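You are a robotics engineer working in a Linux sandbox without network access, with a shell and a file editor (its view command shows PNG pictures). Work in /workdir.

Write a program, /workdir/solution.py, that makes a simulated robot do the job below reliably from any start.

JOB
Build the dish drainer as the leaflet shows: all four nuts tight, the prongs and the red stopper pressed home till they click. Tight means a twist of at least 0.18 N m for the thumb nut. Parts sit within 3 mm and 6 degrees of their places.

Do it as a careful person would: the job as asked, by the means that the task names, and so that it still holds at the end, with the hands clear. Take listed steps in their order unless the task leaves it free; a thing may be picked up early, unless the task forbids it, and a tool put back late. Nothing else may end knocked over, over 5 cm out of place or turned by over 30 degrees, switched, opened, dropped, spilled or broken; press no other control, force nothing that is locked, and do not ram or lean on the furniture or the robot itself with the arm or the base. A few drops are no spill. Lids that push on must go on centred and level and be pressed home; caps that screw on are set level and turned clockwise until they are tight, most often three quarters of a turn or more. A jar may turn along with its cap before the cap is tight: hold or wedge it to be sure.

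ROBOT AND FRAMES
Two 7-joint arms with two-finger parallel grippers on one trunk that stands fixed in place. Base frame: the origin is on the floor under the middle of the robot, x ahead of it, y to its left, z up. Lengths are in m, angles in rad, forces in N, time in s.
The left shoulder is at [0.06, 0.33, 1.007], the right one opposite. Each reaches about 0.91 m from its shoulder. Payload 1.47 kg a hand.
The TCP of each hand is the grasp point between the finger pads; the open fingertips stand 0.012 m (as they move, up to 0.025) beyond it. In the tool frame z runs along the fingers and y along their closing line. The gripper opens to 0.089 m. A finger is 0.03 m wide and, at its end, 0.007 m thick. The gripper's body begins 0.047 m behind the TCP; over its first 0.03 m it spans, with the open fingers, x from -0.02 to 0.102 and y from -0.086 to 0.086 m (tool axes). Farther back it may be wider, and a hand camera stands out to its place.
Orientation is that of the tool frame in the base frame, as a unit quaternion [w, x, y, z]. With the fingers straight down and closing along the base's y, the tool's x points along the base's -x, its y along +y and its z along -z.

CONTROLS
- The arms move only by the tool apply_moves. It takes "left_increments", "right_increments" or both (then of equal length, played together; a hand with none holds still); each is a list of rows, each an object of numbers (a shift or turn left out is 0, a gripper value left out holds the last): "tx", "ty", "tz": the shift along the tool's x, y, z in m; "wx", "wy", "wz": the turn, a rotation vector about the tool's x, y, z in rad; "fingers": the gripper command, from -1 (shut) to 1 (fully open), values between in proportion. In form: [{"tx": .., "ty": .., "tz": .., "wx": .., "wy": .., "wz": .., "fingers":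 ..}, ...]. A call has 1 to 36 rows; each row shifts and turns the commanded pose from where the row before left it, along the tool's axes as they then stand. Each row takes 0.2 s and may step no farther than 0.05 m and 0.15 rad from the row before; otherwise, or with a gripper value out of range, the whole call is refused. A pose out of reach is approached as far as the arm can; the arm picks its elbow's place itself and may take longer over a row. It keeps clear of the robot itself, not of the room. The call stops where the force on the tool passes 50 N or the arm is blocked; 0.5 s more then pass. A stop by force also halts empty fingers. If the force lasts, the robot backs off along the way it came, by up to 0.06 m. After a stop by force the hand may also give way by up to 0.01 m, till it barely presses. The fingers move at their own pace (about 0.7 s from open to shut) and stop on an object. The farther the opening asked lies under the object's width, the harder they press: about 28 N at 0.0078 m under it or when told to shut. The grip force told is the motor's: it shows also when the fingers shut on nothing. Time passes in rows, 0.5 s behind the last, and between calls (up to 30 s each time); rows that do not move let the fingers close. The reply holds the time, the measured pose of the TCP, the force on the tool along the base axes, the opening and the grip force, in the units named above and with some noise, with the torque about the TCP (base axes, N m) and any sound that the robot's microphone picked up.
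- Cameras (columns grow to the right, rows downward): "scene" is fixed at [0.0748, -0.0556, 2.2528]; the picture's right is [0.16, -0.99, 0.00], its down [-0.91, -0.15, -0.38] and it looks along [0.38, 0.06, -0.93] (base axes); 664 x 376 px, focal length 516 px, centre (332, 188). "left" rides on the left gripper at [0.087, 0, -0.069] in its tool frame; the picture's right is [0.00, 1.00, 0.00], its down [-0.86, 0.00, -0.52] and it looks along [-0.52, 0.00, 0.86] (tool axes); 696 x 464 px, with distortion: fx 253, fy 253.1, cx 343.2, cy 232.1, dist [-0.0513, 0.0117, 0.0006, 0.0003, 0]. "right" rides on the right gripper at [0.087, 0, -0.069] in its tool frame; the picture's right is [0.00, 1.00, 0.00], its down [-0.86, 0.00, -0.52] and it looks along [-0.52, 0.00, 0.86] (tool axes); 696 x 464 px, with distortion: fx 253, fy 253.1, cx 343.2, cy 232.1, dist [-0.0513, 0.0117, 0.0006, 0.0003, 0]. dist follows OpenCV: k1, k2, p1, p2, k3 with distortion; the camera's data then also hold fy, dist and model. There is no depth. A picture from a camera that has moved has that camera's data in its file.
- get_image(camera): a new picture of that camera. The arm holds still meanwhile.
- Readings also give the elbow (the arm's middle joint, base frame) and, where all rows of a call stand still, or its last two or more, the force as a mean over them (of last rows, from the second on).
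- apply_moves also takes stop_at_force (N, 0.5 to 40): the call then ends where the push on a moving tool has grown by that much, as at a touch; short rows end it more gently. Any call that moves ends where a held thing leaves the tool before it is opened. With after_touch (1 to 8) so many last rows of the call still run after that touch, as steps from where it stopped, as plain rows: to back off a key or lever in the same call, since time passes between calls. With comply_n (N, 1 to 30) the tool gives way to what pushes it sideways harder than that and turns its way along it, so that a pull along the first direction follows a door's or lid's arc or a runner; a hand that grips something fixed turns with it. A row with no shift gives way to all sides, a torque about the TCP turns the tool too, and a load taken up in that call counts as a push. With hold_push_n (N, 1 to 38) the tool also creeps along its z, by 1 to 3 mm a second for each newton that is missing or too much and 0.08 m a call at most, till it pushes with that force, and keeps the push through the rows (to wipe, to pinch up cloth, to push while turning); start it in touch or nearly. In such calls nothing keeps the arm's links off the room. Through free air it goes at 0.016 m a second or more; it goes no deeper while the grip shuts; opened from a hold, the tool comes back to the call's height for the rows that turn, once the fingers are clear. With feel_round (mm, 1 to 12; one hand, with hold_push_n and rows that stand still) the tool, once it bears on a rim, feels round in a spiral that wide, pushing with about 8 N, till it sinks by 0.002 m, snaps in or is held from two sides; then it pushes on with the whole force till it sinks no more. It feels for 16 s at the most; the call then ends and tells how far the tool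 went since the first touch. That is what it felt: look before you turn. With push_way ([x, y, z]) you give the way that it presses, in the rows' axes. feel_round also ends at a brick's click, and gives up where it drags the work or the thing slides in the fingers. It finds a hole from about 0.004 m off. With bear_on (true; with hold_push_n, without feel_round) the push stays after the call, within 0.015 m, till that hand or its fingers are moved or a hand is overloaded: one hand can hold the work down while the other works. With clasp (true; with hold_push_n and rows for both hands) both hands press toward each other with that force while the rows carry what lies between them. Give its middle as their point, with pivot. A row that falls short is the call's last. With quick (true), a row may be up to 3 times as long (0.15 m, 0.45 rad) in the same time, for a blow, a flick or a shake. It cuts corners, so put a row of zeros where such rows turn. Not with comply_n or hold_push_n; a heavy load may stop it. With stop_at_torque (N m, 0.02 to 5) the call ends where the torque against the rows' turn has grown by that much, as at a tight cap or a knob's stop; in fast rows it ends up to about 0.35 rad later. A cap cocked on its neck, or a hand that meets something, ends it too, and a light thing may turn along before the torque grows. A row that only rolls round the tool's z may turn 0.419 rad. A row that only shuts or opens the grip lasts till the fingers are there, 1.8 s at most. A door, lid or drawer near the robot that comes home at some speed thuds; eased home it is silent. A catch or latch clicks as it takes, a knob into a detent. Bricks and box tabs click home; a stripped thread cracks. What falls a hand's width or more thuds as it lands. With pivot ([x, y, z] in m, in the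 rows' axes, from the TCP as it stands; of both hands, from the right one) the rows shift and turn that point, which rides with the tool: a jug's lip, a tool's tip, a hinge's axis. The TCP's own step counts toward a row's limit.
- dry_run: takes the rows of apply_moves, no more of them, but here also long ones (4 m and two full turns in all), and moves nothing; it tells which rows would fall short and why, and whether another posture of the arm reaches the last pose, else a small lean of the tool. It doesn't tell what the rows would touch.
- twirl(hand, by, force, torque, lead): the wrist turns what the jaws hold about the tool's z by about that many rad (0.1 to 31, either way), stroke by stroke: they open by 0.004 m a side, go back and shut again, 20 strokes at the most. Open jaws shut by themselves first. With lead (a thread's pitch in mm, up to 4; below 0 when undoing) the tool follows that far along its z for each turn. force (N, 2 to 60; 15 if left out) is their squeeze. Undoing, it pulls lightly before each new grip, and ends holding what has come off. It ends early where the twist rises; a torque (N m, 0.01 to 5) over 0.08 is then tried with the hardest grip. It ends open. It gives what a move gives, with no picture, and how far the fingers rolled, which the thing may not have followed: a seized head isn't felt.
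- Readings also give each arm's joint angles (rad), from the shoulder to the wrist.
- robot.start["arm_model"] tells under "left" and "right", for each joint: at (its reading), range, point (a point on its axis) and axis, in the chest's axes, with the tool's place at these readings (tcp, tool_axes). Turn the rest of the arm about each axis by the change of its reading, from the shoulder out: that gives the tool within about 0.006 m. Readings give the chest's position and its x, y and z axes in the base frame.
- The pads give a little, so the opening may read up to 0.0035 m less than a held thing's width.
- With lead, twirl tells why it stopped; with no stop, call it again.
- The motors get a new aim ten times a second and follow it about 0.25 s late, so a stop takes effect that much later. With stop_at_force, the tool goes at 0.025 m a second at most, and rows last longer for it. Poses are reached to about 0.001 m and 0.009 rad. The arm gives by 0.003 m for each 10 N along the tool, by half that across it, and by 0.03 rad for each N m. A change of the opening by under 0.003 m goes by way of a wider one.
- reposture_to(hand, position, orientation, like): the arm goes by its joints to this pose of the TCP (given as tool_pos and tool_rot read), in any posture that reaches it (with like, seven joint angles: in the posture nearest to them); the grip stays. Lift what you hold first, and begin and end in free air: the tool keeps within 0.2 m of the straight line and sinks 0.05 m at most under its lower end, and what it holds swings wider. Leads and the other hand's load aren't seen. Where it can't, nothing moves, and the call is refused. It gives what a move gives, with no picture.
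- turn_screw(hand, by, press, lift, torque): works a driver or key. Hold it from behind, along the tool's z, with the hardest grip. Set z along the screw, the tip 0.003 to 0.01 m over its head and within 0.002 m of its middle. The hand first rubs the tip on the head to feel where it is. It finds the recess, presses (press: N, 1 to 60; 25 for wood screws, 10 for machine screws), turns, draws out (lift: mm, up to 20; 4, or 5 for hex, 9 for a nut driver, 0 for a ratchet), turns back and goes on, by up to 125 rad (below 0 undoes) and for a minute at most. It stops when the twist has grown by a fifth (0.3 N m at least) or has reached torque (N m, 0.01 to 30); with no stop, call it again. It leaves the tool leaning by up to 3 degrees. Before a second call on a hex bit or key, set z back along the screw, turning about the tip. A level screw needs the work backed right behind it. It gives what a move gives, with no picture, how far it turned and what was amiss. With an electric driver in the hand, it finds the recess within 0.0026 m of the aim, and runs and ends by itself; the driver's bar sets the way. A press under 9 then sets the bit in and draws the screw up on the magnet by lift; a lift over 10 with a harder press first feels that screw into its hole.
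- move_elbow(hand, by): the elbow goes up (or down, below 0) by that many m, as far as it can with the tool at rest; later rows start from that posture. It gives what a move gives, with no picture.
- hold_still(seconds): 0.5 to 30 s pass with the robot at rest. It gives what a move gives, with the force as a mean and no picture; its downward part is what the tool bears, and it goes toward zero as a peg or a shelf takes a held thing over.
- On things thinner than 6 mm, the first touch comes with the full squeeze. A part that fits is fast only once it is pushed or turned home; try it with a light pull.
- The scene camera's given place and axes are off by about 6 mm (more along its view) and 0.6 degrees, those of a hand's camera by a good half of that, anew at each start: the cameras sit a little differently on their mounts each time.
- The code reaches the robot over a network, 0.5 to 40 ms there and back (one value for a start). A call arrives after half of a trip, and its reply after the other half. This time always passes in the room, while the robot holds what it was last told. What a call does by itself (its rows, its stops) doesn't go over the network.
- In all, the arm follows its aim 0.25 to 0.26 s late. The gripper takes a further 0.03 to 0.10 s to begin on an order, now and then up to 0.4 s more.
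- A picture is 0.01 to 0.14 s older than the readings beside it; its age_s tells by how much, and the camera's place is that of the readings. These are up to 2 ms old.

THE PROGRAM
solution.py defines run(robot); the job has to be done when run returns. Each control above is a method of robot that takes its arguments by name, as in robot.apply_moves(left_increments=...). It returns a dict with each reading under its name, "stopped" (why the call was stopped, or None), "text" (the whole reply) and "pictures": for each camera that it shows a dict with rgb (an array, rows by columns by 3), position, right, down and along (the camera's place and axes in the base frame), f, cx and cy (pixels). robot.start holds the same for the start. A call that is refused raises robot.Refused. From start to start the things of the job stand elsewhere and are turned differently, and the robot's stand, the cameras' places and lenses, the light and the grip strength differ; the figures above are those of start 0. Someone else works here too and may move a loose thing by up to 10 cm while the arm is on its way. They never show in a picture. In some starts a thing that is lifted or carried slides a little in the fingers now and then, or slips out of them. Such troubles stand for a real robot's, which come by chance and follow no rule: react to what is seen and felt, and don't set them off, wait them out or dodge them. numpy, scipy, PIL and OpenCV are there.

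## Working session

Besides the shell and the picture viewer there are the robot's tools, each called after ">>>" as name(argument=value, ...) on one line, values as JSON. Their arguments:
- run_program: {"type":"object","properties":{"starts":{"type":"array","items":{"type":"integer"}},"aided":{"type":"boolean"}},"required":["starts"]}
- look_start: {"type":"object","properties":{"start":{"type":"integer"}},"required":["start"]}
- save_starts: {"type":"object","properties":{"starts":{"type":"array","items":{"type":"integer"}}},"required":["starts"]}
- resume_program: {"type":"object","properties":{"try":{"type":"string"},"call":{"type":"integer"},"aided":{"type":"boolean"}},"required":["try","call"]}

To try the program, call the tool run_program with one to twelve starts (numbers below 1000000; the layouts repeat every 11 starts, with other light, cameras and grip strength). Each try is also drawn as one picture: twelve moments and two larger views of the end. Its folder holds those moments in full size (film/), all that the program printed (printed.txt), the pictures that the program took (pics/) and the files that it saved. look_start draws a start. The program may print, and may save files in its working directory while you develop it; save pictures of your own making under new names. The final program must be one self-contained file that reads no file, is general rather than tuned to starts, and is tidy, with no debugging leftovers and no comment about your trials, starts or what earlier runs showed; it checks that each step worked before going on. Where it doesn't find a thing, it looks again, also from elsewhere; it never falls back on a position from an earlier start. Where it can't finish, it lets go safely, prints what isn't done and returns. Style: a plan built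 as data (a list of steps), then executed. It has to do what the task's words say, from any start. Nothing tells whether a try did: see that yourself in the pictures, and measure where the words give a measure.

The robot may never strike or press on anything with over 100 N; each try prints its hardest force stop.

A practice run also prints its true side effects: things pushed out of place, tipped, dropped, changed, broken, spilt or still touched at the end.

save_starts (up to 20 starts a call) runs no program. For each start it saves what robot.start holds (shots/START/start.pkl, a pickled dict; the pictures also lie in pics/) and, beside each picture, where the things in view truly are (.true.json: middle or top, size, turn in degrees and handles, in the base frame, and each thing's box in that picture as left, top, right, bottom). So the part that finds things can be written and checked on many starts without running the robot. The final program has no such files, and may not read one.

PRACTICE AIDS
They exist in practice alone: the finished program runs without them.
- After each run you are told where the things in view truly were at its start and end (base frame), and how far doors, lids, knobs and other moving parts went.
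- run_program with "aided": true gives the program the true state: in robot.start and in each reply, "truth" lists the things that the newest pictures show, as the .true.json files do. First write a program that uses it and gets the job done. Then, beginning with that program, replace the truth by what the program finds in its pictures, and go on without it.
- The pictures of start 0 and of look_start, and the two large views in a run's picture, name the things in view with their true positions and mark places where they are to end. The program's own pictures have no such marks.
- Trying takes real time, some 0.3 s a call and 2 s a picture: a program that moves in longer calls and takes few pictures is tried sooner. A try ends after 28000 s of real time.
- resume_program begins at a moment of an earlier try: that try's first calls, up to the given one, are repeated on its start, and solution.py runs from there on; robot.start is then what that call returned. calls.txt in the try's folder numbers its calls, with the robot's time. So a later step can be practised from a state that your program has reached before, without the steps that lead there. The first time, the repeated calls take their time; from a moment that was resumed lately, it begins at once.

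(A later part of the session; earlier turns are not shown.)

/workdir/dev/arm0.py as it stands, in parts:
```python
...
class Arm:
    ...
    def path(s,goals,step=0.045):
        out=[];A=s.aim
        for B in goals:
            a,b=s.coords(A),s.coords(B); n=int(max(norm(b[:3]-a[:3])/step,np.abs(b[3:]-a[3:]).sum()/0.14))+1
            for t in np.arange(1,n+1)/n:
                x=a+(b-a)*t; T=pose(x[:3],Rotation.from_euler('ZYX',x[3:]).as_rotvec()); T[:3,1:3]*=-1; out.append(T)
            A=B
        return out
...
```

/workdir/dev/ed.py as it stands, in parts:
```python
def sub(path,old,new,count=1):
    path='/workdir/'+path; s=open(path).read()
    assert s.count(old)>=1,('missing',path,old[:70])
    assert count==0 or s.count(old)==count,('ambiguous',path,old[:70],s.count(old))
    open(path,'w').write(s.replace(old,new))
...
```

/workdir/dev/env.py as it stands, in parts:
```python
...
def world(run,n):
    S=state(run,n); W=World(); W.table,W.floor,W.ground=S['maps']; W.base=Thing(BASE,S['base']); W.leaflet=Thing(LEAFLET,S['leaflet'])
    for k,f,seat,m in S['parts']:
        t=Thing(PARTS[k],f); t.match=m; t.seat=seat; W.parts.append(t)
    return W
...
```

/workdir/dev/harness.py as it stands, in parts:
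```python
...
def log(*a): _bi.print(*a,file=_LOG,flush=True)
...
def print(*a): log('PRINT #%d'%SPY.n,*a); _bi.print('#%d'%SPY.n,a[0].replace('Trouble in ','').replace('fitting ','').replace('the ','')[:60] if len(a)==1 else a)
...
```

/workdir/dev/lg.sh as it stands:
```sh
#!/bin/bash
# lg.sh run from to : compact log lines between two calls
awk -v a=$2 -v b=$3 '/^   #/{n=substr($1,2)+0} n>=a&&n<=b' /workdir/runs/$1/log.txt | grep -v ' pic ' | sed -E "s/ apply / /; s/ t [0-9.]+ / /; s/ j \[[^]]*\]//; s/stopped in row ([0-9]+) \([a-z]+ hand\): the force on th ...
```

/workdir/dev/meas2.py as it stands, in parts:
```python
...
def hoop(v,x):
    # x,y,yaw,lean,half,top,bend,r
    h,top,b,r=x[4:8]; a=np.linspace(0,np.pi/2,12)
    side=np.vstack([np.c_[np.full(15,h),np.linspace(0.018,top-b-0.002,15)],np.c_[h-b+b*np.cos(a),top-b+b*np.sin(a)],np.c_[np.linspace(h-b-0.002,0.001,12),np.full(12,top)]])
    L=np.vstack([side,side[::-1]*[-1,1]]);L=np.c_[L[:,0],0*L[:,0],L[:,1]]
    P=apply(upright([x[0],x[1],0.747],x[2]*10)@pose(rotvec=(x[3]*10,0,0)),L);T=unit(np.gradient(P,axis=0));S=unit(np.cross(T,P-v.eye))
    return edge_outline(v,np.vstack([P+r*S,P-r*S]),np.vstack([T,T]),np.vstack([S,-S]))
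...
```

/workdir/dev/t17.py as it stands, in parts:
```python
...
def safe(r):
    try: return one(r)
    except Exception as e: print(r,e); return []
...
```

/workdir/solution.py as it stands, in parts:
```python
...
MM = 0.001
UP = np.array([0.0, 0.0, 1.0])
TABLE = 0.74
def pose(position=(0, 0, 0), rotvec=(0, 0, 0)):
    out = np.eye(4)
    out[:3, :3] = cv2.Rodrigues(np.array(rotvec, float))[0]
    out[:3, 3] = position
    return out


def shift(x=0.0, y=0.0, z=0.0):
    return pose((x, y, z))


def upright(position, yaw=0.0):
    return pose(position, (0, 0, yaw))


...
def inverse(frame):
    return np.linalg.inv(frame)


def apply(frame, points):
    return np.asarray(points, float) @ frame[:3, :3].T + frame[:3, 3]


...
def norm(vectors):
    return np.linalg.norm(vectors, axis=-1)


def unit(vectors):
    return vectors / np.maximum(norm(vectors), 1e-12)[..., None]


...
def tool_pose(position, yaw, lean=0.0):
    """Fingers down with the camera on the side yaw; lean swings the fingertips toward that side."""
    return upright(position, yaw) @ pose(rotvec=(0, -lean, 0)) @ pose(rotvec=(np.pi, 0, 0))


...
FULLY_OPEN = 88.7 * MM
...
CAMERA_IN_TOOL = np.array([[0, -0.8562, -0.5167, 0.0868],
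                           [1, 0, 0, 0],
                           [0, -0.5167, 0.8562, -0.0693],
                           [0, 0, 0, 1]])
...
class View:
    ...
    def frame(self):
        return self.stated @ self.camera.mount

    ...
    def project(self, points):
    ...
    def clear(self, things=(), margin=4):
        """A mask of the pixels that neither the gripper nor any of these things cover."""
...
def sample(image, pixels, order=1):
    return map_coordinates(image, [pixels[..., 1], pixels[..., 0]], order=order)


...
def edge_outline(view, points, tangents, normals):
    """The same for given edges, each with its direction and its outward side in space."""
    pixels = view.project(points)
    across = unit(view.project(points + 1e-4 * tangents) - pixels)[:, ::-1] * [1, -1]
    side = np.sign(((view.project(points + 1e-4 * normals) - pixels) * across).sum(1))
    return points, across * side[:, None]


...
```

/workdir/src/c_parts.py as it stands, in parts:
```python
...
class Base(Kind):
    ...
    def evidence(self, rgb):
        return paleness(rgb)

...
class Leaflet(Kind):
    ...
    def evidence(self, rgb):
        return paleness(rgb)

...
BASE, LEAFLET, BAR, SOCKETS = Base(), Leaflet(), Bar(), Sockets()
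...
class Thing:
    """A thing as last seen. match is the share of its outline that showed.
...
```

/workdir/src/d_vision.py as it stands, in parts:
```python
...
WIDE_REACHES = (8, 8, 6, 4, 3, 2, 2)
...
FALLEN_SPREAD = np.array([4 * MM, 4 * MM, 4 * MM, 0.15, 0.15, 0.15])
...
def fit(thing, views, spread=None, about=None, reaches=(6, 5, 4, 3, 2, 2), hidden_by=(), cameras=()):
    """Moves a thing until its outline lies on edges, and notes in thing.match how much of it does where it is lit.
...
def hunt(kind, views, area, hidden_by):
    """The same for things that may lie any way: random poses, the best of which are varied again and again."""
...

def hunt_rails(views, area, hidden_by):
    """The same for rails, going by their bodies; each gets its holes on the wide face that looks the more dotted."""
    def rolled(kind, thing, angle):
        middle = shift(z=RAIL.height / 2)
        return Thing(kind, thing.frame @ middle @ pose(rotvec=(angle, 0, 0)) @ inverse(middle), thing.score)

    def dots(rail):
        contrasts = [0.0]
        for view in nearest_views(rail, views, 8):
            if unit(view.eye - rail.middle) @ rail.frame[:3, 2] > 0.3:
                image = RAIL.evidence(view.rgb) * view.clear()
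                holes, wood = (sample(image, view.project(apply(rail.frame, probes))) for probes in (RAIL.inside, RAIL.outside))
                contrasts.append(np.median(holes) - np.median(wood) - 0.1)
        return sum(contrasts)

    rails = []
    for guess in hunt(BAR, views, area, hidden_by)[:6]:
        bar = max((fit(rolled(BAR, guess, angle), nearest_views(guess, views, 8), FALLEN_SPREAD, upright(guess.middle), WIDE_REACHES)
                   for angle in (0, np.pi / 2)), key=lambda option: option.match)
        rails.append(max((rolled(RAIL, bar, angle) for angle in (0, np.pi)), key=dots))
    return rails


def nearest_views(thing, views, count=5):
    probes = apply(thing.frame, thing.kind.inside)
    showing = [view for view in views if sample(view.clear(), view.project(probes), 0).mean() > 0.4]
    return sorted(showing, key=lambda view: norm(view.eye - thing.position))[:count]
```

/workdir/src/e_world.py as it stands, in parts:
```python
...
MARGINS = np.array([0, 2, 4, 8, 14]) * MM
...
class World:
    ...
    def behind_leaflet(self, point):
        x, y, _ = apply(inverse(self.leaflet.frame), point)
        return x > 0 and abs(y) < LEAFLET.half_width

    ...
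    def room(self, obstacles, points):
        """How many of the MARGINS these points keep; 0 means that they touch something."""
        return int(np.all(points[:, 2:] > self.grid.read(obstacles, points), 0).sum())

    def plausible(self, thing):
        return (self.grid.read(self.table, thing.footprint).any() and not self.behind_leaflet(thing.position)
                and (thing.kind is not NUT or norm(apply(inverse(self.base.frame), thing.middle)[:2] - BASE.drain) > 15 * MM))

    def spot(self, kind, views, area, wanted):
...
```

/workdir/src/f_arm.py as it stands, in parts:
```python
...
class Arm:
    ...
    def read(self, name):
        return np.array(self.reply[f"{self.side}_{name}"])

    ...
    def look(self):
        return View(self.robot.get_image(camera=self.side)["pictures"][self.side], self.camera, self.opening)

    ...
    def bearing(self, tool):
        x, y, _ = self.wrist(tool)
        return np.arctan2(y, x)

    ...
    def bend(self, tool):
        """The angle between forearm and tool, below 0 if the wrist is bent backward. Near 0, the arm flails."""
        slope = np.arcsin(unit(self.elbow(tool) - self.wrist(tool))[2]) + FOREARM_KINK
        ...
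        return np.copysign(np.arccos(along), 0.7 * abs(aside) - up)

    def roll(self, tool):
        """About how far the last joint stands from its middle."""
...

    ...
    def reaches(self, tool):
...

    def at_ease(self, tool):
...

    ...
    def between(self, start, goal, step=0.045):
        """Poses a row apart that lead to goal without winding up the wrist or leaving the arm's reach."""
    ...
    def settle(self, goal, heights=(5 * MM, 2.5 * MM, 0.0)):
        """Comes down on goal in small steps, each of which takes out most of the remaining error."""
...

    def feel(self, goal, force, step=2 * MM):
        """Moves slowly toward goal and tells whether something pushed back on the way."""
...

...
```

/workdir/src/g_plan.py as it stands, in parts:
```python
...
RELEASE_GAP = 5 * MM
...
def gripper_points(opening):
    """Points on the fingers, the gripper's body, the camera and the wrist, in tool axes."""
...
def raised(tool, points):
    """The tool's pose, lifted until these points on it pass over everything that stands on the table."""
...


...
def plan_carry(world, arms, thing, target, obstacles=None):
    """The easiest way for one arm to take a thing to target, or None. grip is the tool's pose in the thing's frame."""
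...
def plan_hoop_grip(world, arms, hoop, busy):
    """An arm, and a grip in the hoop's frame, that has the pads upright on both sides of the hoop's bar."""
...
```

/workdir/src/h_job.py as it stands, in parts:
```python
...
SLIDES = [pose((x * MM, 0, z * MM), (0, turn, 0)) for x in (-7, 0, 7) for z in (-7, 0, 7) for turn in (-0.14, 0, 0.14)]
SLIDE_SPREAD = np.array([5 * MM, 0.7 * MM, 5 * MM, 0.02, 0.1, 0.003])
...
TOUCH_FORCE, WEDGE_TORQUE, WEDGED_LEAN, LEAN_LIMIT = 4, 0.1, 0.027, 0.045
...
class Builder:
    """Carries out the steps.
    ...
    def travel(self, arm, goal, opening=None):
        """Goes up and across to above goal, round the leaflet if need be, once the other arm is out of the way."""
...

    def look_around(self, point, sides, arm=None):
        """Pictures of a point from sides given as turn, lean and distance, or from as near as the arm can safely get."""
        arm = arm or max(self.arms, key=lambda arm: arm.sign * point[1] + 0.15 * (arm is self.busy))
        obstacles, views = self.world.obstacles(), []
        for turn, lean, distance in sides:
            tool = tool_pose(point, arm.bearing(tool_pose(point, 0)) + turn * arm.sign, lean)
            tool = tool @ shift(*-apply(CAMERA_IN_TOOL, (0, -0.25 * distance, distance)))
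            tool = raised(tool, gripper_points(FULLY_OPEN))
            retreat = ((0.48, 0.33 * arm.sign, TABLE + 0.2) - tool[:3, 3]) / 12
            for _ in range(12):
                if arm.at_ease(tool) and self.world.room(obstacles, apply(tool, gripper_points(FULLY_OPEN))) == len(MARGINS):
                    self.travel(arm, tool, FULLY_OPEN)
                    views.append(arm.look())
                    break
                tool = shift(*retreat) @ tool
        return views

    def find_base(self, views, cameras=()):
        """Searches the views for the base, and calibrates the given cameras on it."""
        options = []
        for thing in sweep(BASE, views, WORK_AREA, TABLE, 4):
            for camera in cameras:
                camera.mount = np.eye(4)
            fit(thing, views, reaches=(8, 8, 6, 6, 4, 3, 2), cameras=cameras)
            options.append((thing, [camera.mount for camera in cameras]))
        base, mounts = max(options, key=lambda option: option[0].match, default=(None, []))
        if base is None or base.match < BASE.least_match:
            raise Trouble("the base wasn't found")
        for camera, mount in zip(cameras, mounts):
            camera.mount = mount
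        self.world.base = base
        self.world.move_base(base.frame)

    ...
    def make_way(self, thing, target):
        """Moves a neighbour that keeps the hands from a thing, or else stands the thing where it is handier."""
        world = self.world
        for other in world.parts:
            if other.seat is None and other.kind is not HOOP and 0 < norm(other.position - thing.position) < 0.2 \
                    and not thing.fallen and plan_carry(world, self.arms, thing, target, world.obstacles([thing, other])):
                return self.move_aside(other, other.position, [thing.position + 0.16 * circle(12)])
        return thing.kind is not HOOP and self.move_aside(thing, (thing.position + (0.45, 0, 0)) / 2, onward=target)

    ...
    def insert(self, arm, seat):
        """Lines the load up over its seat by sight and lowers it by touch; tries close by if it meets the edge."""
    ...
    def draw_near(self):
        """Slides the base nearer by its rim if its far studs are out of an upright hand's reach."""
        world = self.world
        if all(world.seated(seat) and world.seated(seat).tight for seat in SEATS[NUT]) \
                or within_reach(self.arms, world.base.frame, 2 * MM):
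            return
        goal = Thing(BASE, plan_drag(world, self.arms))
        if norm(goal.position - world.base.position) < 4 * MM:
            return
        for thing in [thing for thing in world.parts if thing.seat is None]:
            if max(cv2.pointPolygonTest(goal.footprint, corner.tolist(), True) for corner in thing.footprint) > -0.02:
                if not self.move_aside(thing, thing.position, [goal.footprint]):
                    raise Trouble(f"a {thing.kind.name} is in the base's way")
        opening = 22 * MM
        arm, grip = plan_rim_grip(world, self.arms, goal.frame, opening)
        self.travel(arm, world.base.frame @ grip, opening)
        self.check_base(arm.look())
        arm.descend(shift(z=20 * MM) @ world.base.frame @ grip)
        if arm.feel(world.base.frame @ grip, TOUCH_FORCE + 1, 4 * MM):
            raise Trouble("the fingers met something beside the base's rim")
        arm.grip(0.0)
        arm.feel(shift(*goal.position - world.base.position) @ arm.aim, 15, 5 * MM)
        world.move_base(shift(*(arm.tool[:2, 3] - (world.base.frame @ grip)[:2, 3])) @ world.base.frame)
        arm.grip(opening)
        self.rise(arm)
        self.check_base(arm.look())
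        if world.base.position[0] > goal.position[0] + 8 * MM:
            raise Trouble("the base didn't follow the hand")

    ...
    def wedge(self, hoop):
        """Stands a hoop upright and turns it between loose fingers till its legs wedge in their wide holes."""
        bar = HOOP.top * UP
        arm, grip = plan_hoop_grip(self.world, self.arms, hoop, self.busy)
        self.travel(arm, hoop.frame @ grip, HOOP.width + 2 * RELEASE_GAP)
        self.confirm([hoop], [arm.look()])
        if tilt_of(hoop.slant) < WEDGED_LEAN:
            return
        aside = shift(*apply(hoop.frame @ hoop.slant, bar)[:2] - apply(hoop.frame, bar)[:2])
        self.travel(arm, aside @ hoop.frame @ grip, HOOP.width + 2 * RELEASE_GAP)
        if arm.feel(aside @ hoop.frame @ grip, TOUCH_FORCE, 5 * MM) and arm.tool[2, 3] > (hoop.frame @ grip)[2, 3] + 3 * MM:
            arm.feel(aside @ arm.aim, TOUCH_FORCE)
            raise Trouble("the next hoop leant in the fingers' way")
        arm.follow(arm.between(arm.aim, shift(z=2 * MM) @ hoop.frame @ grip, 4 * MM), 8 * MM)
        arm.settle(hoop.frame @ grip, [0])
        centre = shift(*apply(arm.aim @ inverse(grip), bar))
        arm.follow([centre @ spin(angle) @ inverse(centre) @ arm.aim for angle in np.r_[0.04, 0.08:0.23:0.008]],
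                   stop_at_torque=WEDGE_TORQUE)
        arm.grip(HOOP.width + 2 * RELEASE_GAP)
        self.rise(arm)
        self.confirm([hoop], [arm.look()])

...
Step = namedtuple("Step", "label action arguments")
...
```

```bash
cd /workdir; cat > dev/t24.py <<'E'
import glob,re,collections,sys
st=collections.defaultdict(list)
for f in sorted(sum([glob.glob(f'/workdir/runs/{b}_*/log.txt') for b in sys.argv[1:]],[])):
    kind=None; n=None
    for l in open(f):
        if l.startswith('> pick_up'): kind=l.split("'")[1]
        if l.startswith('> insert'): n=0
        elif l.startswith('>') and n is not None: st[kind].append(n-1); n=None
        elif l.startswith('PRINT') and n is not None: st[kind].append(-(n-1)-100); n=None
        elif n is not None and 'fit check_base' in l and 'check_base' not in prev: n+=1
        prev=l
for k,v in st.items(): print(k,sorted(collections.Counter(v).items()))
E
python dev/t24.py 018 019 020; dev/lg.sh 020_start203 125 186 | grep -v check_base | head -60
```

```text
rail [(-115, 1), (-106, 1), (-104, 1), (-101, 6), (-99, 4), (1, 48), (2, 7), (5, 1), (6, 1), (7, 3), (8, 1)]
nut [(-118, 1), (-100, 1), (-99, 9), (1, 99), (2, 9), (3, 1), (4, 1), (6, 1), (13, 1)]
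hoop [(-105, 1), (-101, 2), (-100, 7), (1, 113), (2, 5), (5, 2)]
stopper [(-118, 1), (-107, 1), (1, 16), (2, 2), (6, 1), (14, 1)]
green cup [(1, 20)]
pink cup [(1, 17), (2, 2), (5, 1)]
prong [(1, 37), (2, 13), (3, 1), (5, 3), (6, 5), (7, 1)]
 #125 l 1 [641.1 102.6 824.4] F [-1.2, -0.1, -0.8] Tz -0.03 w 21.6 28.3 
 #126 l 1 [641.3 102.4 820.9] F [0.3, 0.4, -1.2] Tz -0.01 w 21.6 27.8 
 #127 l 23 [641.8 102.3 789.4] F [0.9, -1.1, -0.4] Tz -0.03 w 21.6 28.2 {force': 4} STOP r18 
 #128 l 1 [641.8 102.3 789.2] F [0.4, 0.0, 0.2] Tz -0.01 w 32.3 0.1 
 #129 l 4 [639.7 101.4 893. ] F [0.1, -0.1, 0.0] Tz 0.0 w 32.3 0.1 
> look_around
 seated rail True m0.81 [-0.5 0.1 0.3 -0.4 -2. -1.1]
 truth [(' rail', [-37, 82, 28], 0, 0)]
> pick_up ('rail', 'left', array([545.2, 300.4, 744. ]), 'cost 2.6 lean 0.00')
 #131 l 2 [633.5 117.3 892. ] F [0.1, 0.3, -0.5] Tz -0.01 w 32.3 0.1 
 #132 l 7 [590.6 209.1 892.2] F [-0.5, 0.6, -0.7] Tz -0.01 w 32.3 0.0 
 #133 l 7 [545. 300.2 891.2] F [-0.8, 0.3, 0.2] Tz -0.02 w 32.3 0.0 
 fit sighted rail m0.97 [ 0.4 -0.2 0. 0. 0. 0.3] [545.6 300.3 744. ]
 #135 l 10 [543.7 300.2 794. ] F [0.1, -0.7, 0.0] Tz -0.03 w 32.3 0.0 {force': 8} 
 fit sighted rail m0.97 [-0.6 -0. 0. 0. 0. 0.3] [545. 300.2 744. ]
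 #137 l 1 [544.8 300. 788.9] F [-1.2, -0.5, -0.5] Tz 0.03 w 32.3 0.0 
 #138 l 5 [546.2 300.6 771.8] F [0.2, 0.1, 0.1] Tz 0.01 w 32.3 0.1 {force': 5} 
 #139 l 1 [546.2 300.6 772. ] F [0.0, 0.4, -0.4] Tz -0.01 w 21.9 28.1 
 #140 l 11 [545.4 300.3 801.1] F [0.0, 0.2, -0.8] Tz 0.05 w 21.9 28.2 {force': 3.5} 
> insert
 #141 l 4 [546.1 301.5 894. ] F [0.3, -0.4, -1.2] Tz -0.01 w 21.9 27.9 
 #142 l 6 [539.9 206.7 893.4] F [-0.5, 0.6, 0.2] Tz -0.01 w 21.9 28.2 
 #143 l 7 [531.7 93.9 893.5] F [0.0, 0.1, -0.5] Tz -0.01 w 21.9 27.6 
 fit check_load rail m0.98 [ 0.3 -0.1 -0.5 -0. -2.1 -2.5] [531.8 94.7 866. ]
 inhand rail err(tool) [-0.3 -0.2 -0. ] tilt 0 est 0.1
 #145 l 7 [531.7 94. 827.7] F [0.1, 0.3, -0.4] Tz -0.02 w 21.9 27.9 {force': 8} 
 fit check_load rail m0.99 [-0.2 -0.2 0.2 -0.1 -0.3 -0.7] [531.9 95.1 799.9]
 inhand rail err(tool) [ 0.1 -0.1 -0.1] tilt 0 est 0.1
 #147 l 1 [533. 93.7 825.5] F [0.0, -0.3, -0.4] Tz -0.01 w 21.9 28.2 
 #148 l 1 [533. 93.9 823.2] F [0.8, 0.8, -1.8] Tz 0.01 w 21.9 28.3 
 #149 l 1 [531.9 93.5 819.1] F [0.1, 0.3, -1.4] Tz -0.02 w 21.9 28.2 
 #150 l 23 [532.4 92.4 816.2] F [-0.2, 1.2, 1.0] Tz -0.02 w 21.9 28.0 {force': 4} STOP r4 
 #151 l 4 [532.4 92.3 828. ] F [0.0, -0.4, -0.9] Tz 0.0 w 21.9 28.0 {force': 3.5} 
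 fit check_load rail m0.99 [-0.1 -0.1 -0.1 -0.1 1.8 1. ] [532.9 93.5 800.3]
 inhand rail err(tool) [0.5 0.8 0.3] tilt 0 est 0.3
 #153 l 1 [532.7 93.7 824.3] F [0.4, 0.2, -1.1] Tz -0.01 w 21.9 28.4 
 #154 l 1 [532.4 92. 822.2] F [0.7, 0.2, 0.3] Tz 0.0 w 21.9 28.0 
 #155 l 1 [532.5 94. 819.4] F [-0.1, 0.0, -0.7] Tz 0.03 w 21.9 27.4 
 #156 l 24 [532.7 93.6 815.7] F [-0.2, -2.3, -2.1] Tz 0.0 w 21.9 27.7 {force': 4} STOP r5 
 #157 l 4 [532.5 95. 828. ] F [0.6, 0.9, -0.2] Tz -0.04 w 21.9 28.1 {force': 3.5} 
 fit check_load rail m0.98 [ 0.1 -0.2 0.3 -0.1 0.2 -1. ] [533.1 96.1 800. ]
 inhand rail err(tool) [0.1 0.1 0. ] tilt 0 est 0.1
 #159 l 1 [533.5 93.1 824.9] F [-1.0, -0.2, -0.8] Tz -0.03 w 21.9 27.7 
 #160 l 1 [533.8 93.1 822.7] F [0.0, 0.5, -0.5] Tz 0.0 w 21.9 27.4 
 #161 l 1 [533. 94.1 820.2] F [-0.5, 0.3, -0.6] Tz -0.01 w 21.9 27.3 
 #162 l 24 [533.6 93.4 816.8] F [-1.3, 0.2, -0.3] Tz 0.12 w 21.9 27.4 {force': 4} STOP r4 
 #163 l 4 [533.4 93.9 827.7] F [-0.1, 0.7, -0.4] Tz 0.01 w 21.9 27.6 {force': 3.5} 
 fit check_load rail m0.99 [ 0.1 0.6 -0.4 -0.1 1.2 -0.2] [533.4 94.8 800.1]
 inhand rail err(tool) [-0.2 0.4 0.1] tilt 0 est 0.1
 #165 l 1 [533.9 95. 824.5] F [0.6, -0.2, -0.3] Tz 0.03 w 21.9 27.9 
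 #166 l 1 [533.1 94.4 822.6] F [1.1, 0.2, 0.1] Tz -0.02 w 21.9 27.2 
 #167 l 1 [533.2 94.4 819.6] F [-0.7, 0.2, -0.3] Tz -0.02 w 21.9 27.5 
 #168 l 24 [533.5 94.9 817. ] F [0.0, 0.1, 1.6] Tz 0.0 w 21.9 28.0 {force': 4} STOP r5 
 #169 l 4 [533.3 94.5 824.9] F [0.5, -0.1, -0.4] Tz 0.02 w 21.9 28.0 {force': 3.5} 
 fit check_load rail m0.99 [-0.1 -0.5 -0.2 -0. 2.3 -0.4] [533.8 95.8 797.6]
 inhand rail err(tool) [-0.3 0.8 0.6] tilt 0 est 0.3
 #171 l 1 [532.3 95.1 825.4] F [0.4, -0.3, 0.0] Tz 0.01 w 21.9 27.3 
 #172 l 1 [531.5 94.2 820.9] F [-0.4, -0.5, -0.6] Tz 0.0 w 21.9 27.8 
 #173 l 1 [532. 94.5 819.2] F [-0.3, -0.8, -0.2] Tz -0.01 w 21.9 27.6 
 #174 l 24 [532.1 95.1 817. ] F [0.4, 0.1, 0.1] Tz -0.03 w 21.9 27.8 {force': 4} STOP r4 
```

```bash
cd /workdir; dev/lg.sh 020_start203 175 200 | grep -v check_base | head -40; dev/lg.sh 020_start207 880 945 | grep -E "STOP|^>|check_load|PRINT" | head -40
```

```text
 #175 l 4 [531.8 95. 827.4] F [0.8, 0.2, -0.4] Tz 0.01 w 21.9 28.1 {force': 3.5} 
 fit check_load rail m0.99 [-0.2 0.4 0.2 -0.1 -0.3 1. ] [531.9 96.4 799.9]
 inhand rail err(tool) [ 0.4 -0.1 -0.1] tilt 0 est 0.2
 #177 l 1 [531.1 94. 825.1] F [-0.5, -0.9, -0.9] Tz -0.02 w 21.9 27.3 
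 #178 l 1 [531.3 93.7 821.6] F [-0.1, 0.7, -0.6] Tz -0.02 w 21.9 27.9 
 #179 l 1 [530.5 93.6 818.8] F [-0.4, 0.1, 0.0] Tz 0.0 w 21.9 28.1 
 #180 l 23 [531.7 92.5 806.4] F [2.4, -0.4, -2.2] Tz -0.11 w 21.9 27.8 {force': 4} STOP r8 
 fit check_load rail m0.91 [ -0.2 -0.2 -0.3 -0.3 -64.2 0.7] [532.1 94. 779.1]
 SLIDE rail [ -0.2 -0.2 -0.3 -0.3 -64.2 0.6]
 inhand rail err(tool) [-0.5 0. 0.1] tilt 5 est 3.8
 #182 l 5 [530.4 93. 808.9] F [0.1, 0.3, -0.8] Tz -0.04 w 21.9 28.2 {force': 3.5} STOP r3 
 #183 l 4 [531.2 92.9 810.2] F [-0.6, 2.2, -0.9] Tz -0.14 w 21.9 27.5 {force': 3.5} STOP r3 
 #184 l 4 [531.4 92.8 811.3] F [0.2, 0.9, -2.3] Tz -0.04 w 21.9 27.6 {force': 3.5} STOP r3 
PRINT #184 Trouble in fitting rail 2 of 2: the rail wouldn't go into its place
> recover
 #185 l 7 [531.2 92.8 812.2] F [-0.1, 1.1, -2.8] Tz -0.04 w 21.9 27.5 {force': 3.5} STOP r3 
 #186 l 7 [531.1 93.1 812.1] F [-0.5, 1.6, -2.4] Tz -0.06 w 21.9 27.9 {force': 3.5} STOP r2 
 #187 l 7 [530.8 92.8 812.9] F [-0.5, 1.4, -2.2] Tz -0.11 w 21.9 27.3 {force': 3.5} STOP r3 
 #188 l 10 [531.4 93.2 810. ] F [-2.5, 2.7, -1.6] Tz -0.24 w 21.9 27.6 {force': 4} STOP r2 
 #189 l 1 [532.1 92.1 811.3] F [-0.7, -0.1, 0.3] Tz 0.02 w 32.6 0.1 
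 #190 l 3 [531.2 93.7 891.4] F [0.8, 1.2, 0.4] Tz 0.04 w 32.6 0.0 
> look_around
 #191 l 5 [537.6 110.5 967.2] F [-0.5, 0.5, 0.9] Tz -0.01 w 89.0 0.1 
 #193 l 6 [505.1 147.2 951.8] F [0.6, -0.3, 0.3] Tz 0.01 w 89.0 0.0 
 #194 l 7 [464.4 188.6 936. ] F [-0.9, 0.6, 0.5] Tz -0.02 w 89.0 0.0 
 #196 l 6 [476. 145.6 947.4] F [-0.7, 0.1, -0.5] Tz -0.02 w 89.0 0.1 
 #197 l 7 [489.5 94.1 963.7] F [0.0, -0.5, -0.1] Tz -0.01 w 89.0 0.1 
 #198 l repos 0 [489.5 94.5 963.2] F [0.7, 0.9, 0.8] Tz 0.0 w 89.0 0.2 {'position': [0.4895, 0.0941, 0.9637], 'orientation': [-0.001, 0.994, 0.02, 0.103], 'like': [0.5655
 #200 l 5 [489.5 63.7 957.6] F [0.4, 0.0, 0.1] Tz 0.0 w 89.0 0.1 
 #882 r 12 [526.1 -76.4 787.3] F [-0.2, 0.0, -0.8] Tz -0.02 w 24.1 27.6 {force': 4} STOP r4 
 fit check_load stopper m0.94 [-0.5 0.2 0.1 0. -1.7 -0. ] [524.6 -78.5 766.6]
 #888 r 12 [528.8 -75.8 788.8] F [0.5, -0.6, 0.9] Tz -0.01 w 24.1 27.7 {force': 4} STOP r3 
 fit check_load stopper m0.96 [ 0.4 -0.1 0.1 0.1 -1.6 0. ] [527.2 -75.7 767. ]
 #894 r 12 [527.6 -73.7 788.6] F [-0.4, 0.1, 0.0] Tz -0.01 w 24.1 27.8 {force': 4} STOP r3 
 fit check_load stopper m0.95 [-0.2 0.1 -0. -0.1 -1.4 -0. ] [525.4 -74.3 766.6]
 #900 r 12 [526.1 -72.7 788.9] F [0.0, -0.4, 0.0] Tz 0.01 w 24.1 27.8 {force': 4} STOP r4 
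 fit check_load stopper m0.95 [-0.1 0.1 0.1 -0.2 -1.2 -0. ] [523.3 -73.7 767.3]
 #906 r 13 [524.6 -72.1 789. ] F [-0.1, 0.1, 0.4] Tz -0.03 w 24.1 27.9 {force': 4} STOP r4 
 fit check_load stopper m0.94 [-0. -0.2 0.2 0. -1.3 -0. ] [522. -72.8 766.6]
 #912 r 13 [523.2 -73.7 789.1] F [0.5, 0.3, 0.0] Tz -0.01 w 24.1 27.4 {force': 4} STOP r3 
 fit check_load stopper m0.94 [-0.2 0.1 -0. -0.1 -2.4 -0. ] [520.6 -74.2 767.5]
 #918 r 13 [522.2 -76. 789.1] F [-0.2, -0.2, 0.0] Tz -0.02 w 24.1 27.3 {force': 4} STOP r4 
 fit check_load stopper m0.94 [-0. 0.1 0.2 -0.1 -2.1 -0. ] [519.9 -76.5 767.2]
 #924 r 12 [522.8 -77.2 789.3] F [-0.5, 0.1, 0.4] Tz 0.0 w 24.1 27.9 {force': 4} STOP r3 
 fit check_load stopper m0.97 [ 0.2 -0.3 0.1 0.2 -2.1 -0. ] [520.8 -77.3 766.7]
 #930 r 12 [523.9 -78.3 789. ] F [0.4, 0.3, 0.6] Tz 0.01 w 24.1 27.6 {force': 4} STOP r3 
 fit check_load stopper m0.97 [-0.5 -0.1 -0. -0.1 -2.8 -0. ] [522. -79.1 767. ]
 #936 r 12 [526.3 -77.5 788.5] F [0.1, -0.2, 0.3] Tz 0.02 w 24.1 27.5 {force': 4} STOP r5 
 fit check_load stopper m1.00 [-0.1 -0.2 -0.1 0.1 -2.8 -0. ] [524.2 -78.4 767.6]
 #942 r 12 [527.3 -77.2 788.7] F [0.1, -0.2, -0.4] Tz 0.02 w 24.1 27.7 {force': 4} STOP r4 
PRINT #943 Trouble in fitting stopper 1 of 1: the stopper wouldn't go into its place
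> recover
> set_down
```

```bash
cd /workdir; dev/lg.sh 020_start207 825 880 | grep -E "STOP|^>|check_load|PRINT" | head -24; dev/lg.sh 020_start207 990 1030 | grep -E "STOP|^>|check_load|PRINT|seated" | head -24; awk 'length>120{print FILENAME":"FNR": "length": "$0}' src/*.py
```

```text
> insert
 fit check_load stopper m0.90 [-0.5 0. -0.1 0. -2.3 -0. ] [522.1 -76.2 864.8]
 fit check_load stopper m0.90 [ 0.2 0.1 -0.1 -0. -2.6 -0. ] [523.2 -75.8 767.7]
 #840 r 13 [527.3 -74.7 788. ] F [-0.4, -0.4, 0.6] Tz -0.01 w 24.1 28.1 {force': 4} STOP r4 
 fit check_load stopper m0.95 [ 0. -0.1 -0.4 0.1 -3.3 0. ] [524.5 -75.6 767. ]
 #846 r 13 [526.9 -74.6 787.4] F [-0.3, 0.2, 0.2] Tz -0.03 w 24.1 27.5 {force': 4} STOP r5 
 fit check_load stopper m0.95 [ 0.3 0.1 -0.3 -0.1 -3.1 -0. ] [524.1 -75.7 767.1]
 #852 r 13 [528. -74.9 788.6] F [-0.6, 0.0, -0.1] Tz -0.02 w 24.1 28.0 {force': 4} STOP r4 
 fit check_load stopper m0.96 [ 0.5 -0.3 -0. 0.3 -2.6 -0. ] [525.3 -76.4 767.3]
 #858 r 13 [526.5 -74.3 787.6] F [-0.1, -0.2, 0.7] Tz -0.01 w 24.1 27.9 {force': 4} STOP r5 
 fit check_load stopper m0.99 [-0.1 0.1 -0.2 -0.1 -2.7 0. ] [524.2 -74.9 767.6]
 #864 r 13 [524.6 -74.5 787.7] F [0.9, -0.6, 0.4] Tz -0.03 w 24.1 27.9 {force': 4} STOP r5 
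 fit check_load stopper m0.95 [ 0. 0.2 0. -0.1 -2.4 -0. ] [521.4 -74.9 766.6]
 #870 r 13 [524.8 -75.6 786.8] F [1.6, 0.6, -0.1] Tz -0.02 w 24.1 28.3 {force': 4} STOP r6 
 fit check_load stopper m0.96 [-0.4 0.1 -0.2 -0. -3. -0. ] [520.7 -75.9 767.5]
 #876 r 13 [525. -76.4 787. ] F [1.4, 2.1, -0.9] Tz -0.01 w 24.1 28.1 {force': 4} STOP r5 
 fit check_load stopper m0.96 [ 0.5 -0.1 0.3 0.1 -2.2 -0. ] [521.8 -78. 766.4]
 fit check_load stopper m1.00 [ 0.5 -0.2 -0.4 0.1 -0. -0. ] [523.9 -76.3 866.2]
 fit check_load stopper m0.97 [ 0.2 0. -0.4 -0. 0.3 0. ] [524.1 -76. 767.8]
 #998 r 12 [510.7 -77.5 781. ] F [0.7, 0.3, -1.0] Tz 0.01 w 23.7 28.1 {force': 4} STOP r7 {'heard': 'snap'}
> look_around
 seated stopper True m0.93 [ 0.4 0. 0.2 3.5 -0.2 0.1]
> pick_up ('green cup', 'right', array([ 550.9, -279.6, 744. ]), 'cost 0.4 lean 0.15')
> insert
 fit check_load green cup m0.87 [-1.4 0.3 0.4 -1.8 -5.1 -0.1] [679.3 -65.2 865.2]
 fit check_load green cup m0.72 [-0.2 -0.4 0.1 0.3 -1.4 0. ] [679.6 -65. 768. ]
 #1019 r 13 [680.7 -64.5 824.3] F [-0.9, -0.1, 0.2] Tz 0.0 w 52.4 27.6 {force': 4} STOP r8 
> look_around
 seated green cup True m0.66 [ -0.1 0.1 -0.6 -11.9 -4. 0. ]
> pick_up ('pink cup', 'right', array([ 605.8, -222.5, 744. ]), 'cost 0.0 lean 0.00')
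> insert
src/c_parts.py:97: 126:         rounds += [(stud, top, radius, 0) for stud in self.studs for top, radius in ((self.post_top, 11), (self.stud_top, 3))]
src/c_parts.py:216: 123:         return [(self.channel, *edge_outline(view, wire + side * self.width / 2, along, side)) for side in (aside, -aside)]
src/d_vision.py:180: 128:                 holes, wood = (sample(image, view.project(apply(rail.frame, probes))) for probes in (RAIL.inside, RAIL.outside))
src/d_vision.py:186: 133:         bar = max((fit(rolled(BAR, guess, angle), nearest_views(guess, views, 8), FALLEN_SPREAD, upright(guess.middle), WIDE_REACHES)
src/e_world.py:131: 126:                 and (thing.kind is not NUT or norm(apply(inverse(self.base.frame), thing.middle)[:2] - BASE.drain) > 15 * MM))
src/f_arm.py:96: 123:         return 0.1 * self.roll(tool) ** 2 + 30 * max(stretch - 0.6, 0.23 - stretch, 0) + 15 * max(0.3 - self.bend(tool), 0)
src/g_plan.py:48: 127:         if tool[2, 2] < -0.3 and abs(tool[2, 1]) < (0.75 if kind is RAIL else 0.6) and arm.reaches(tool) and arm.reaches(high):
src/g_plan.py:114: 121:     """The widest range of yaws, in whole flutes, through which the arm can turn a nut: where it starts, and its size."""
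src/h_job.py:48: 121:             stops = [start] + [shift(x=limit - tool[0, 3]) @ tool for tool in (start, end) if tool[0, 3] > limit] + [end]
src/h_job.py:76: 121:         """Pictures of a point from sides given as turn, lean and distance, or from as near as the arm can safely get."""
src/h_job.py:85: 125:                 if arm.at_ease(tool) and self.world.room(obstacles, apply(tool, gripper_points(FULLY_OPEN))) == len(MARGINS):
src/h_job.py:130: 126:             slid = max((fit(Thing(kind, pads @ slide @ inverse(pads) @ thing.frame), [view], SLIDE_SPREAD, pads, WIDE_REACHES)
src/h_job.py:232: 122:                     and not thing.fallen and plan_carry(world, self.arms, thing, target, world.obstacles([thing, other])):
src/h_job.py:459: 124:         if arm.feel(aside @ hoop.frame @ grip, TOUCH_FORCE, 5 * MM) and arm.tool[2, 3] > (hoop.frame @ grip)[2, 3] + 3 * MM:
src/h_job.py:493: 122:     steps = [Step("finding the parts", Builder.survey, ()), Step("bringing the base within reach", Builder.draw_near, ())]
```

```bash
cd /workdir; python - <<'E'
import sys; sys.path.insert(0,'dev')
from ed import *
sub('src/c_parts.py','''        rounds += [(stud, top, radius, 0) for stud in self.studs for top, radius in ((self.post_top, 11), (self.stud_top, 3))]
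''','''        rounds += [(stud, self.post_top, 11, 0) for stud in self.studs]
        rounds += [(stud, self.stud_top, 3, 0) for stud in self.studs]
''')
sub('src/c_parts.py','''        return [(self.channel, *edge_outline(view, wire + side * self.width / 2, along, side)) for side in (aside, -aside)]
''','''        return [(self.channel, *edge_outline(view, wire + side * self.width / 2, along, side))
                for side in (aside, -aside)]
''')
between('src/d_vision.py','def hunt_rails(','def nearest_views(','''def hunt_rails(views, area, hidden_by):
    """The same for rails, going by their bodies; each gets its holes on the wide face that looks the more dotted."""
    def rolled(kind, thing, angle):
        middle = shift(z=RAIL.height / 2)
        return Thing(kind, thing.frame @ middle @ pose(rotvec=(angle, 0, 0)) @ inverse(middle), thing.score)

    def dots(rail):
        contrast = 0.0
        for view in nearest_views(rail, views, 8):
            if unit(view.eye - rail.middle) @ rail.frame[:3, 2] > 0.3:
                image = RAIL.evidence(view.rgb) * view.clear()
                holes, wood = (np.median(sample(image, view.project(apply(rail.frame, probes))))
                               for probes in (RAIL.inside, RAIL.outside))
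                contrast += holes - wood - 0.1
        return contrast

    rails = []
    for guess in hunt(BAR, views, area, hidden_by)[:6]:
        nearest = nearest_views(guess, views, 8)
        bar = max((fit(rolled(BAR, guess, angle), nearest, FALLEN_SPREAD, upright(guess.middle), WIDE_REACHES)
                   for angle in (0, np.pi / 2)), key=lambda option: option.match)
        rails.append(max((rolled(RAIL, bar, angle) for angle in (0, np.pi)), key=dots))
    return rails


''')
sub('src/e_world.py','''        return (self.grid.read(self.table, thing.footprint).any() and not self.behind_leaflet(thing.position)
                and (thing.kind is not NUT or norm(apply(inverse(self.base.frame), thing.middle)[:2] - BASE.drain) > 15 * MM))
''','''        """Whether a sighting is on the table before the leaflet, and isn't the drain, which looks like a nut."""
        at_drain = norm(apply(inverse(self.base.frame), thing.middle)[:2] - BASE.drain) < 15 * MM
        return (self.grid.read(self.table, thing.footprint).any() and not self.behind_leaflet(thing.position)
                and not (thing.kind is NUT and at_drain))
''')
sub('src/f_arm.py','''        return 0.1 * self.roll(tool) ** 2 + 30 * max(stretch - 0.6, 0.23 - stretch, 0) + 15 * max(0.3 - self.bend(tool), 0)
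''','''        return (0.1 * self.roll(tool) ** 2 + 30 * max(stretch - 0.6, 0.23 - stretch, 0)
                + 15 * max(0.3 - self.bend(tool), 0))
''')
sub('src/g_plan.py','''        if tool[2, 2] < -0.3 and abs(tool[2, 1]) < (0.75 if kind is RAIL else 0.6) and arm.reaches(tool) and arm.reaches(high):
''','''        from_above = tool[2, 2] < -0.3 and abs(tool[2, 1]) < (0.75 if kind is RAIL else 0.6)
        if from_above and arm.reaches(tool) and arm.reaches(high):
''')
sub('src/g_plan.py','''The widest range of yaws, in whole flutes, through which the arm can turn a nut: where it starts, and its size.''','''The longest stroke, in whole flutes, through which the arm can turn a nut: where it starts, and its size.''')
sub('src/h_job.py','''            stops = [start] + [shift(x=limit - tool[0, 3]) @ tool for tool in (start, end) if tool[0, 3] > limit] + [end]
''','''            detour = [shift(x=limit - tool[0, 3]) @ tool for tool in (start, end) if tool[0, 3] > limit]
            stops = [start, *detour, end]
''')
between('src/h_job.py','    def look_around(','    def find_base(','''    def look_around(self, point, sides, arm=None):
        """Pictures of a point from sides given as turn, lean and distance, or from as near as is safe."""
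        arm = arm or max(self.arms, key=lambda arm: arm.sign * point[1] + 0.15 * (arm is self.busy))
        obstacles, hand, views = self.world.obstacles(), gripper_points(FULLY_OPEN), []
        for turn, lean, distance in sides:
            tool = tool_pose(point, arm.bearing(tool_pose(point, 0)) + turn * arm.sign, lean)
            tool = raised(tool @ shift(*-apply(CAMERA_IN_TOOL, (0, -0.25 * distance, distance))), hand)
            retreat = ((0.48, 0.33 * arm.sign, TABLE + 0.2) - tool[:3, 3]) / 12
            for _ in range(12):
                if arm.at_ease(tool) and self.world.room(obstacles, apply(tool, hand)) == len(MARGINS):
                    self.travel(arm, tool, FULLY_OPEN)
                    views.append(arm.look())
                    break
                tool = shift(*retreat) @ tool
        return views

''')
sub('src/h_job.py','''            slid = max((fit(Thing(kind, pads @ slide @ inverse(pads) @ thing.frame), [view], SLIDE_SPREAD, pads, WIDE_REACHES)
                        for slide in SLIDES), key=lambda option: option.match)
''','''            guesses = [Thing(kind, pads @ slide @ inverse(pads) @ thing.frame) for slide in SLIDES]
            slid = max((fit(guess, [view], SLIDE_SPREAD, pads, WIDE_REACHES) for guess in guesses),
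                       key=lambda option: option.match)
''')
sub('src/h_job.py','''        for other in world.parts:
            if other.seat is None and other.kind is not HOOP and 0 < norm(other.position - thing.position) < 0.2 \\
                    and not thing.fallen and plan_carry(world, self.arms, thing, target, world.obstacles([thing, other])):
''','''        neighbours = [other for other in world.parts if other.seat is None and other.kind is not HOOP
                      and 0 < norm(other.position - thing.position) < 0.2]
        for other in neighbours:
            if not thing.fallen and plan_carry(world, self.arms, thing, target, world.obstacles([thing, other])):
''')
sub('src/h_job.py','''        bar = HOOP.top * UP
        arm, grip = plan_hoop_grip(self.world, self.arms, hoop, self.busy)
        self.travel(arm, hoop.frame @ grip, HOOP.width + 2 * RELEASE_GAP)
''','''        bar, opening = HOOP.top * UP, HOOP.width + 2 * RELEASE_GAP
        arm, grip = plan_hoop_grip(self.world, self.arms, hoop, self.busy)
        self.travel(arm, hoop.frame @ grip, opening)
''')
sub('src/h_job.py','''        aside = shift(*apply(hoop.frame @ hoop.slant, bar)[:2] - apply(hoop.frame, bar)[:2])
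        self.travel(arm, aside @ hoop.frame @ grip, HOOP.width + 2 * RELEASE_GAP)
        if arm.feel(aside @ hoop.frame @ grip, TOUCH_FORCE, 5 * MM) and arm.tool[2, 3] > (hoop.frame @ grip)[2, 3] + 3 * MM:
''','''        tool = hoop.frame @ grip
        aside = shift(*apply(hoop.frame @ hoop.slant, bar)[:2] - apply(hoop.frame, bar)[:2])
        self.travel(arm, aside @ tool, opening)
        if arm.feel(aside @ tool, TOUCH_FORCE, 5 * MM) and arm.tool[2, 3] > tool[2, 3] + 3 * MM:
''')
sub('src/h_job.py','''shift(z=2 * MM) @ hoop.frame @ grip, 4 * MM), 8 * MM)
        arm.settle(hoop.frame @ grip, [0])''','''shift(z=2 * MM) @ tool, 4 * MM), 8 * MM)
        arm.settle(tool, [0])''')
sub('src/h_job.py','''        arm.grip(HOOP.width + 2 * RELEASE_GAP)
''','''        arm.grip(opening)
''')
sub('src/h_job.py','''    steps = [Step("finding the parts", Builder.survey, ()), Step("bringing the base within reach", Builder.draw_near, ())]
''','''    steps = [Step("finding the parts", Builder.survey, ()),
             Step("bringing the base within reach", Builder.draw_near, ())]
''')
E
cat dev/ed.py; ./build.sh; python dev/flake.py solution.py; awk 'length>120' solution.py; diff <(cat bak/c9/*.py) solution.py | grep -c '^[<>]'; grep -n -B3 -A3 "^def nearest_views\|def find_base" solution.py
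```

```text
def sub(path,old,new,count=1):
    path='/workdir/'+path; s=open(path).read()
    assert s.count(old)>=1,('missing',path,old[:70])
    assert count==0 or s.count(old)==count,('ambiguous',path,old[:70],s.count(old))
    open(path,'w').write(s.replace(old,new))
def between(path,start,end,new):
    path='/workdir/'+path; s=open(path).read()
    assert s.count(start)==1,('start',path,start,s.count(start))
    i=s.index(start); j=s.index(end,i+1) if end else len(s)
    open(path,'w').write(s[:i]+new+s[j:])
1909 solution.py
undefined set()
unused set()
attrs? {'Refused', 'arguments', 'apply_moves', 'label', 'reposture_to', 'get_image'}
long lines []
85
796-    return rails
797-
798-
799:def nearest_views(thing, views, count=5):
800-    probes = apply(thing.frame, thing.kind.inside)
801-    showing = [view for view in views if sample(view.clear(), view.project(probes), 0).mean() > 0.4]
802-    return sorted(showing, key=lambda view: norm(view.eye - thing.position))[:count]
--
1471-                tool = shift(*retreat) @ tool
1472-        return views
1473-
1474:    def find_base(self, views, cameras=()):
1475-        """Searches the views for the base, and calibrates the given cameras on it."""
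1476-        options = []
1477-        for thing in sweep(BASE, views, WORK_AREA, TABLE, 4):
```

```bash
cd /workdir; mkdir -p bak/c10; cp src/*.py bak/c10/; cp solution.py bak/solution_c10.py
```

```text
(no output)
```

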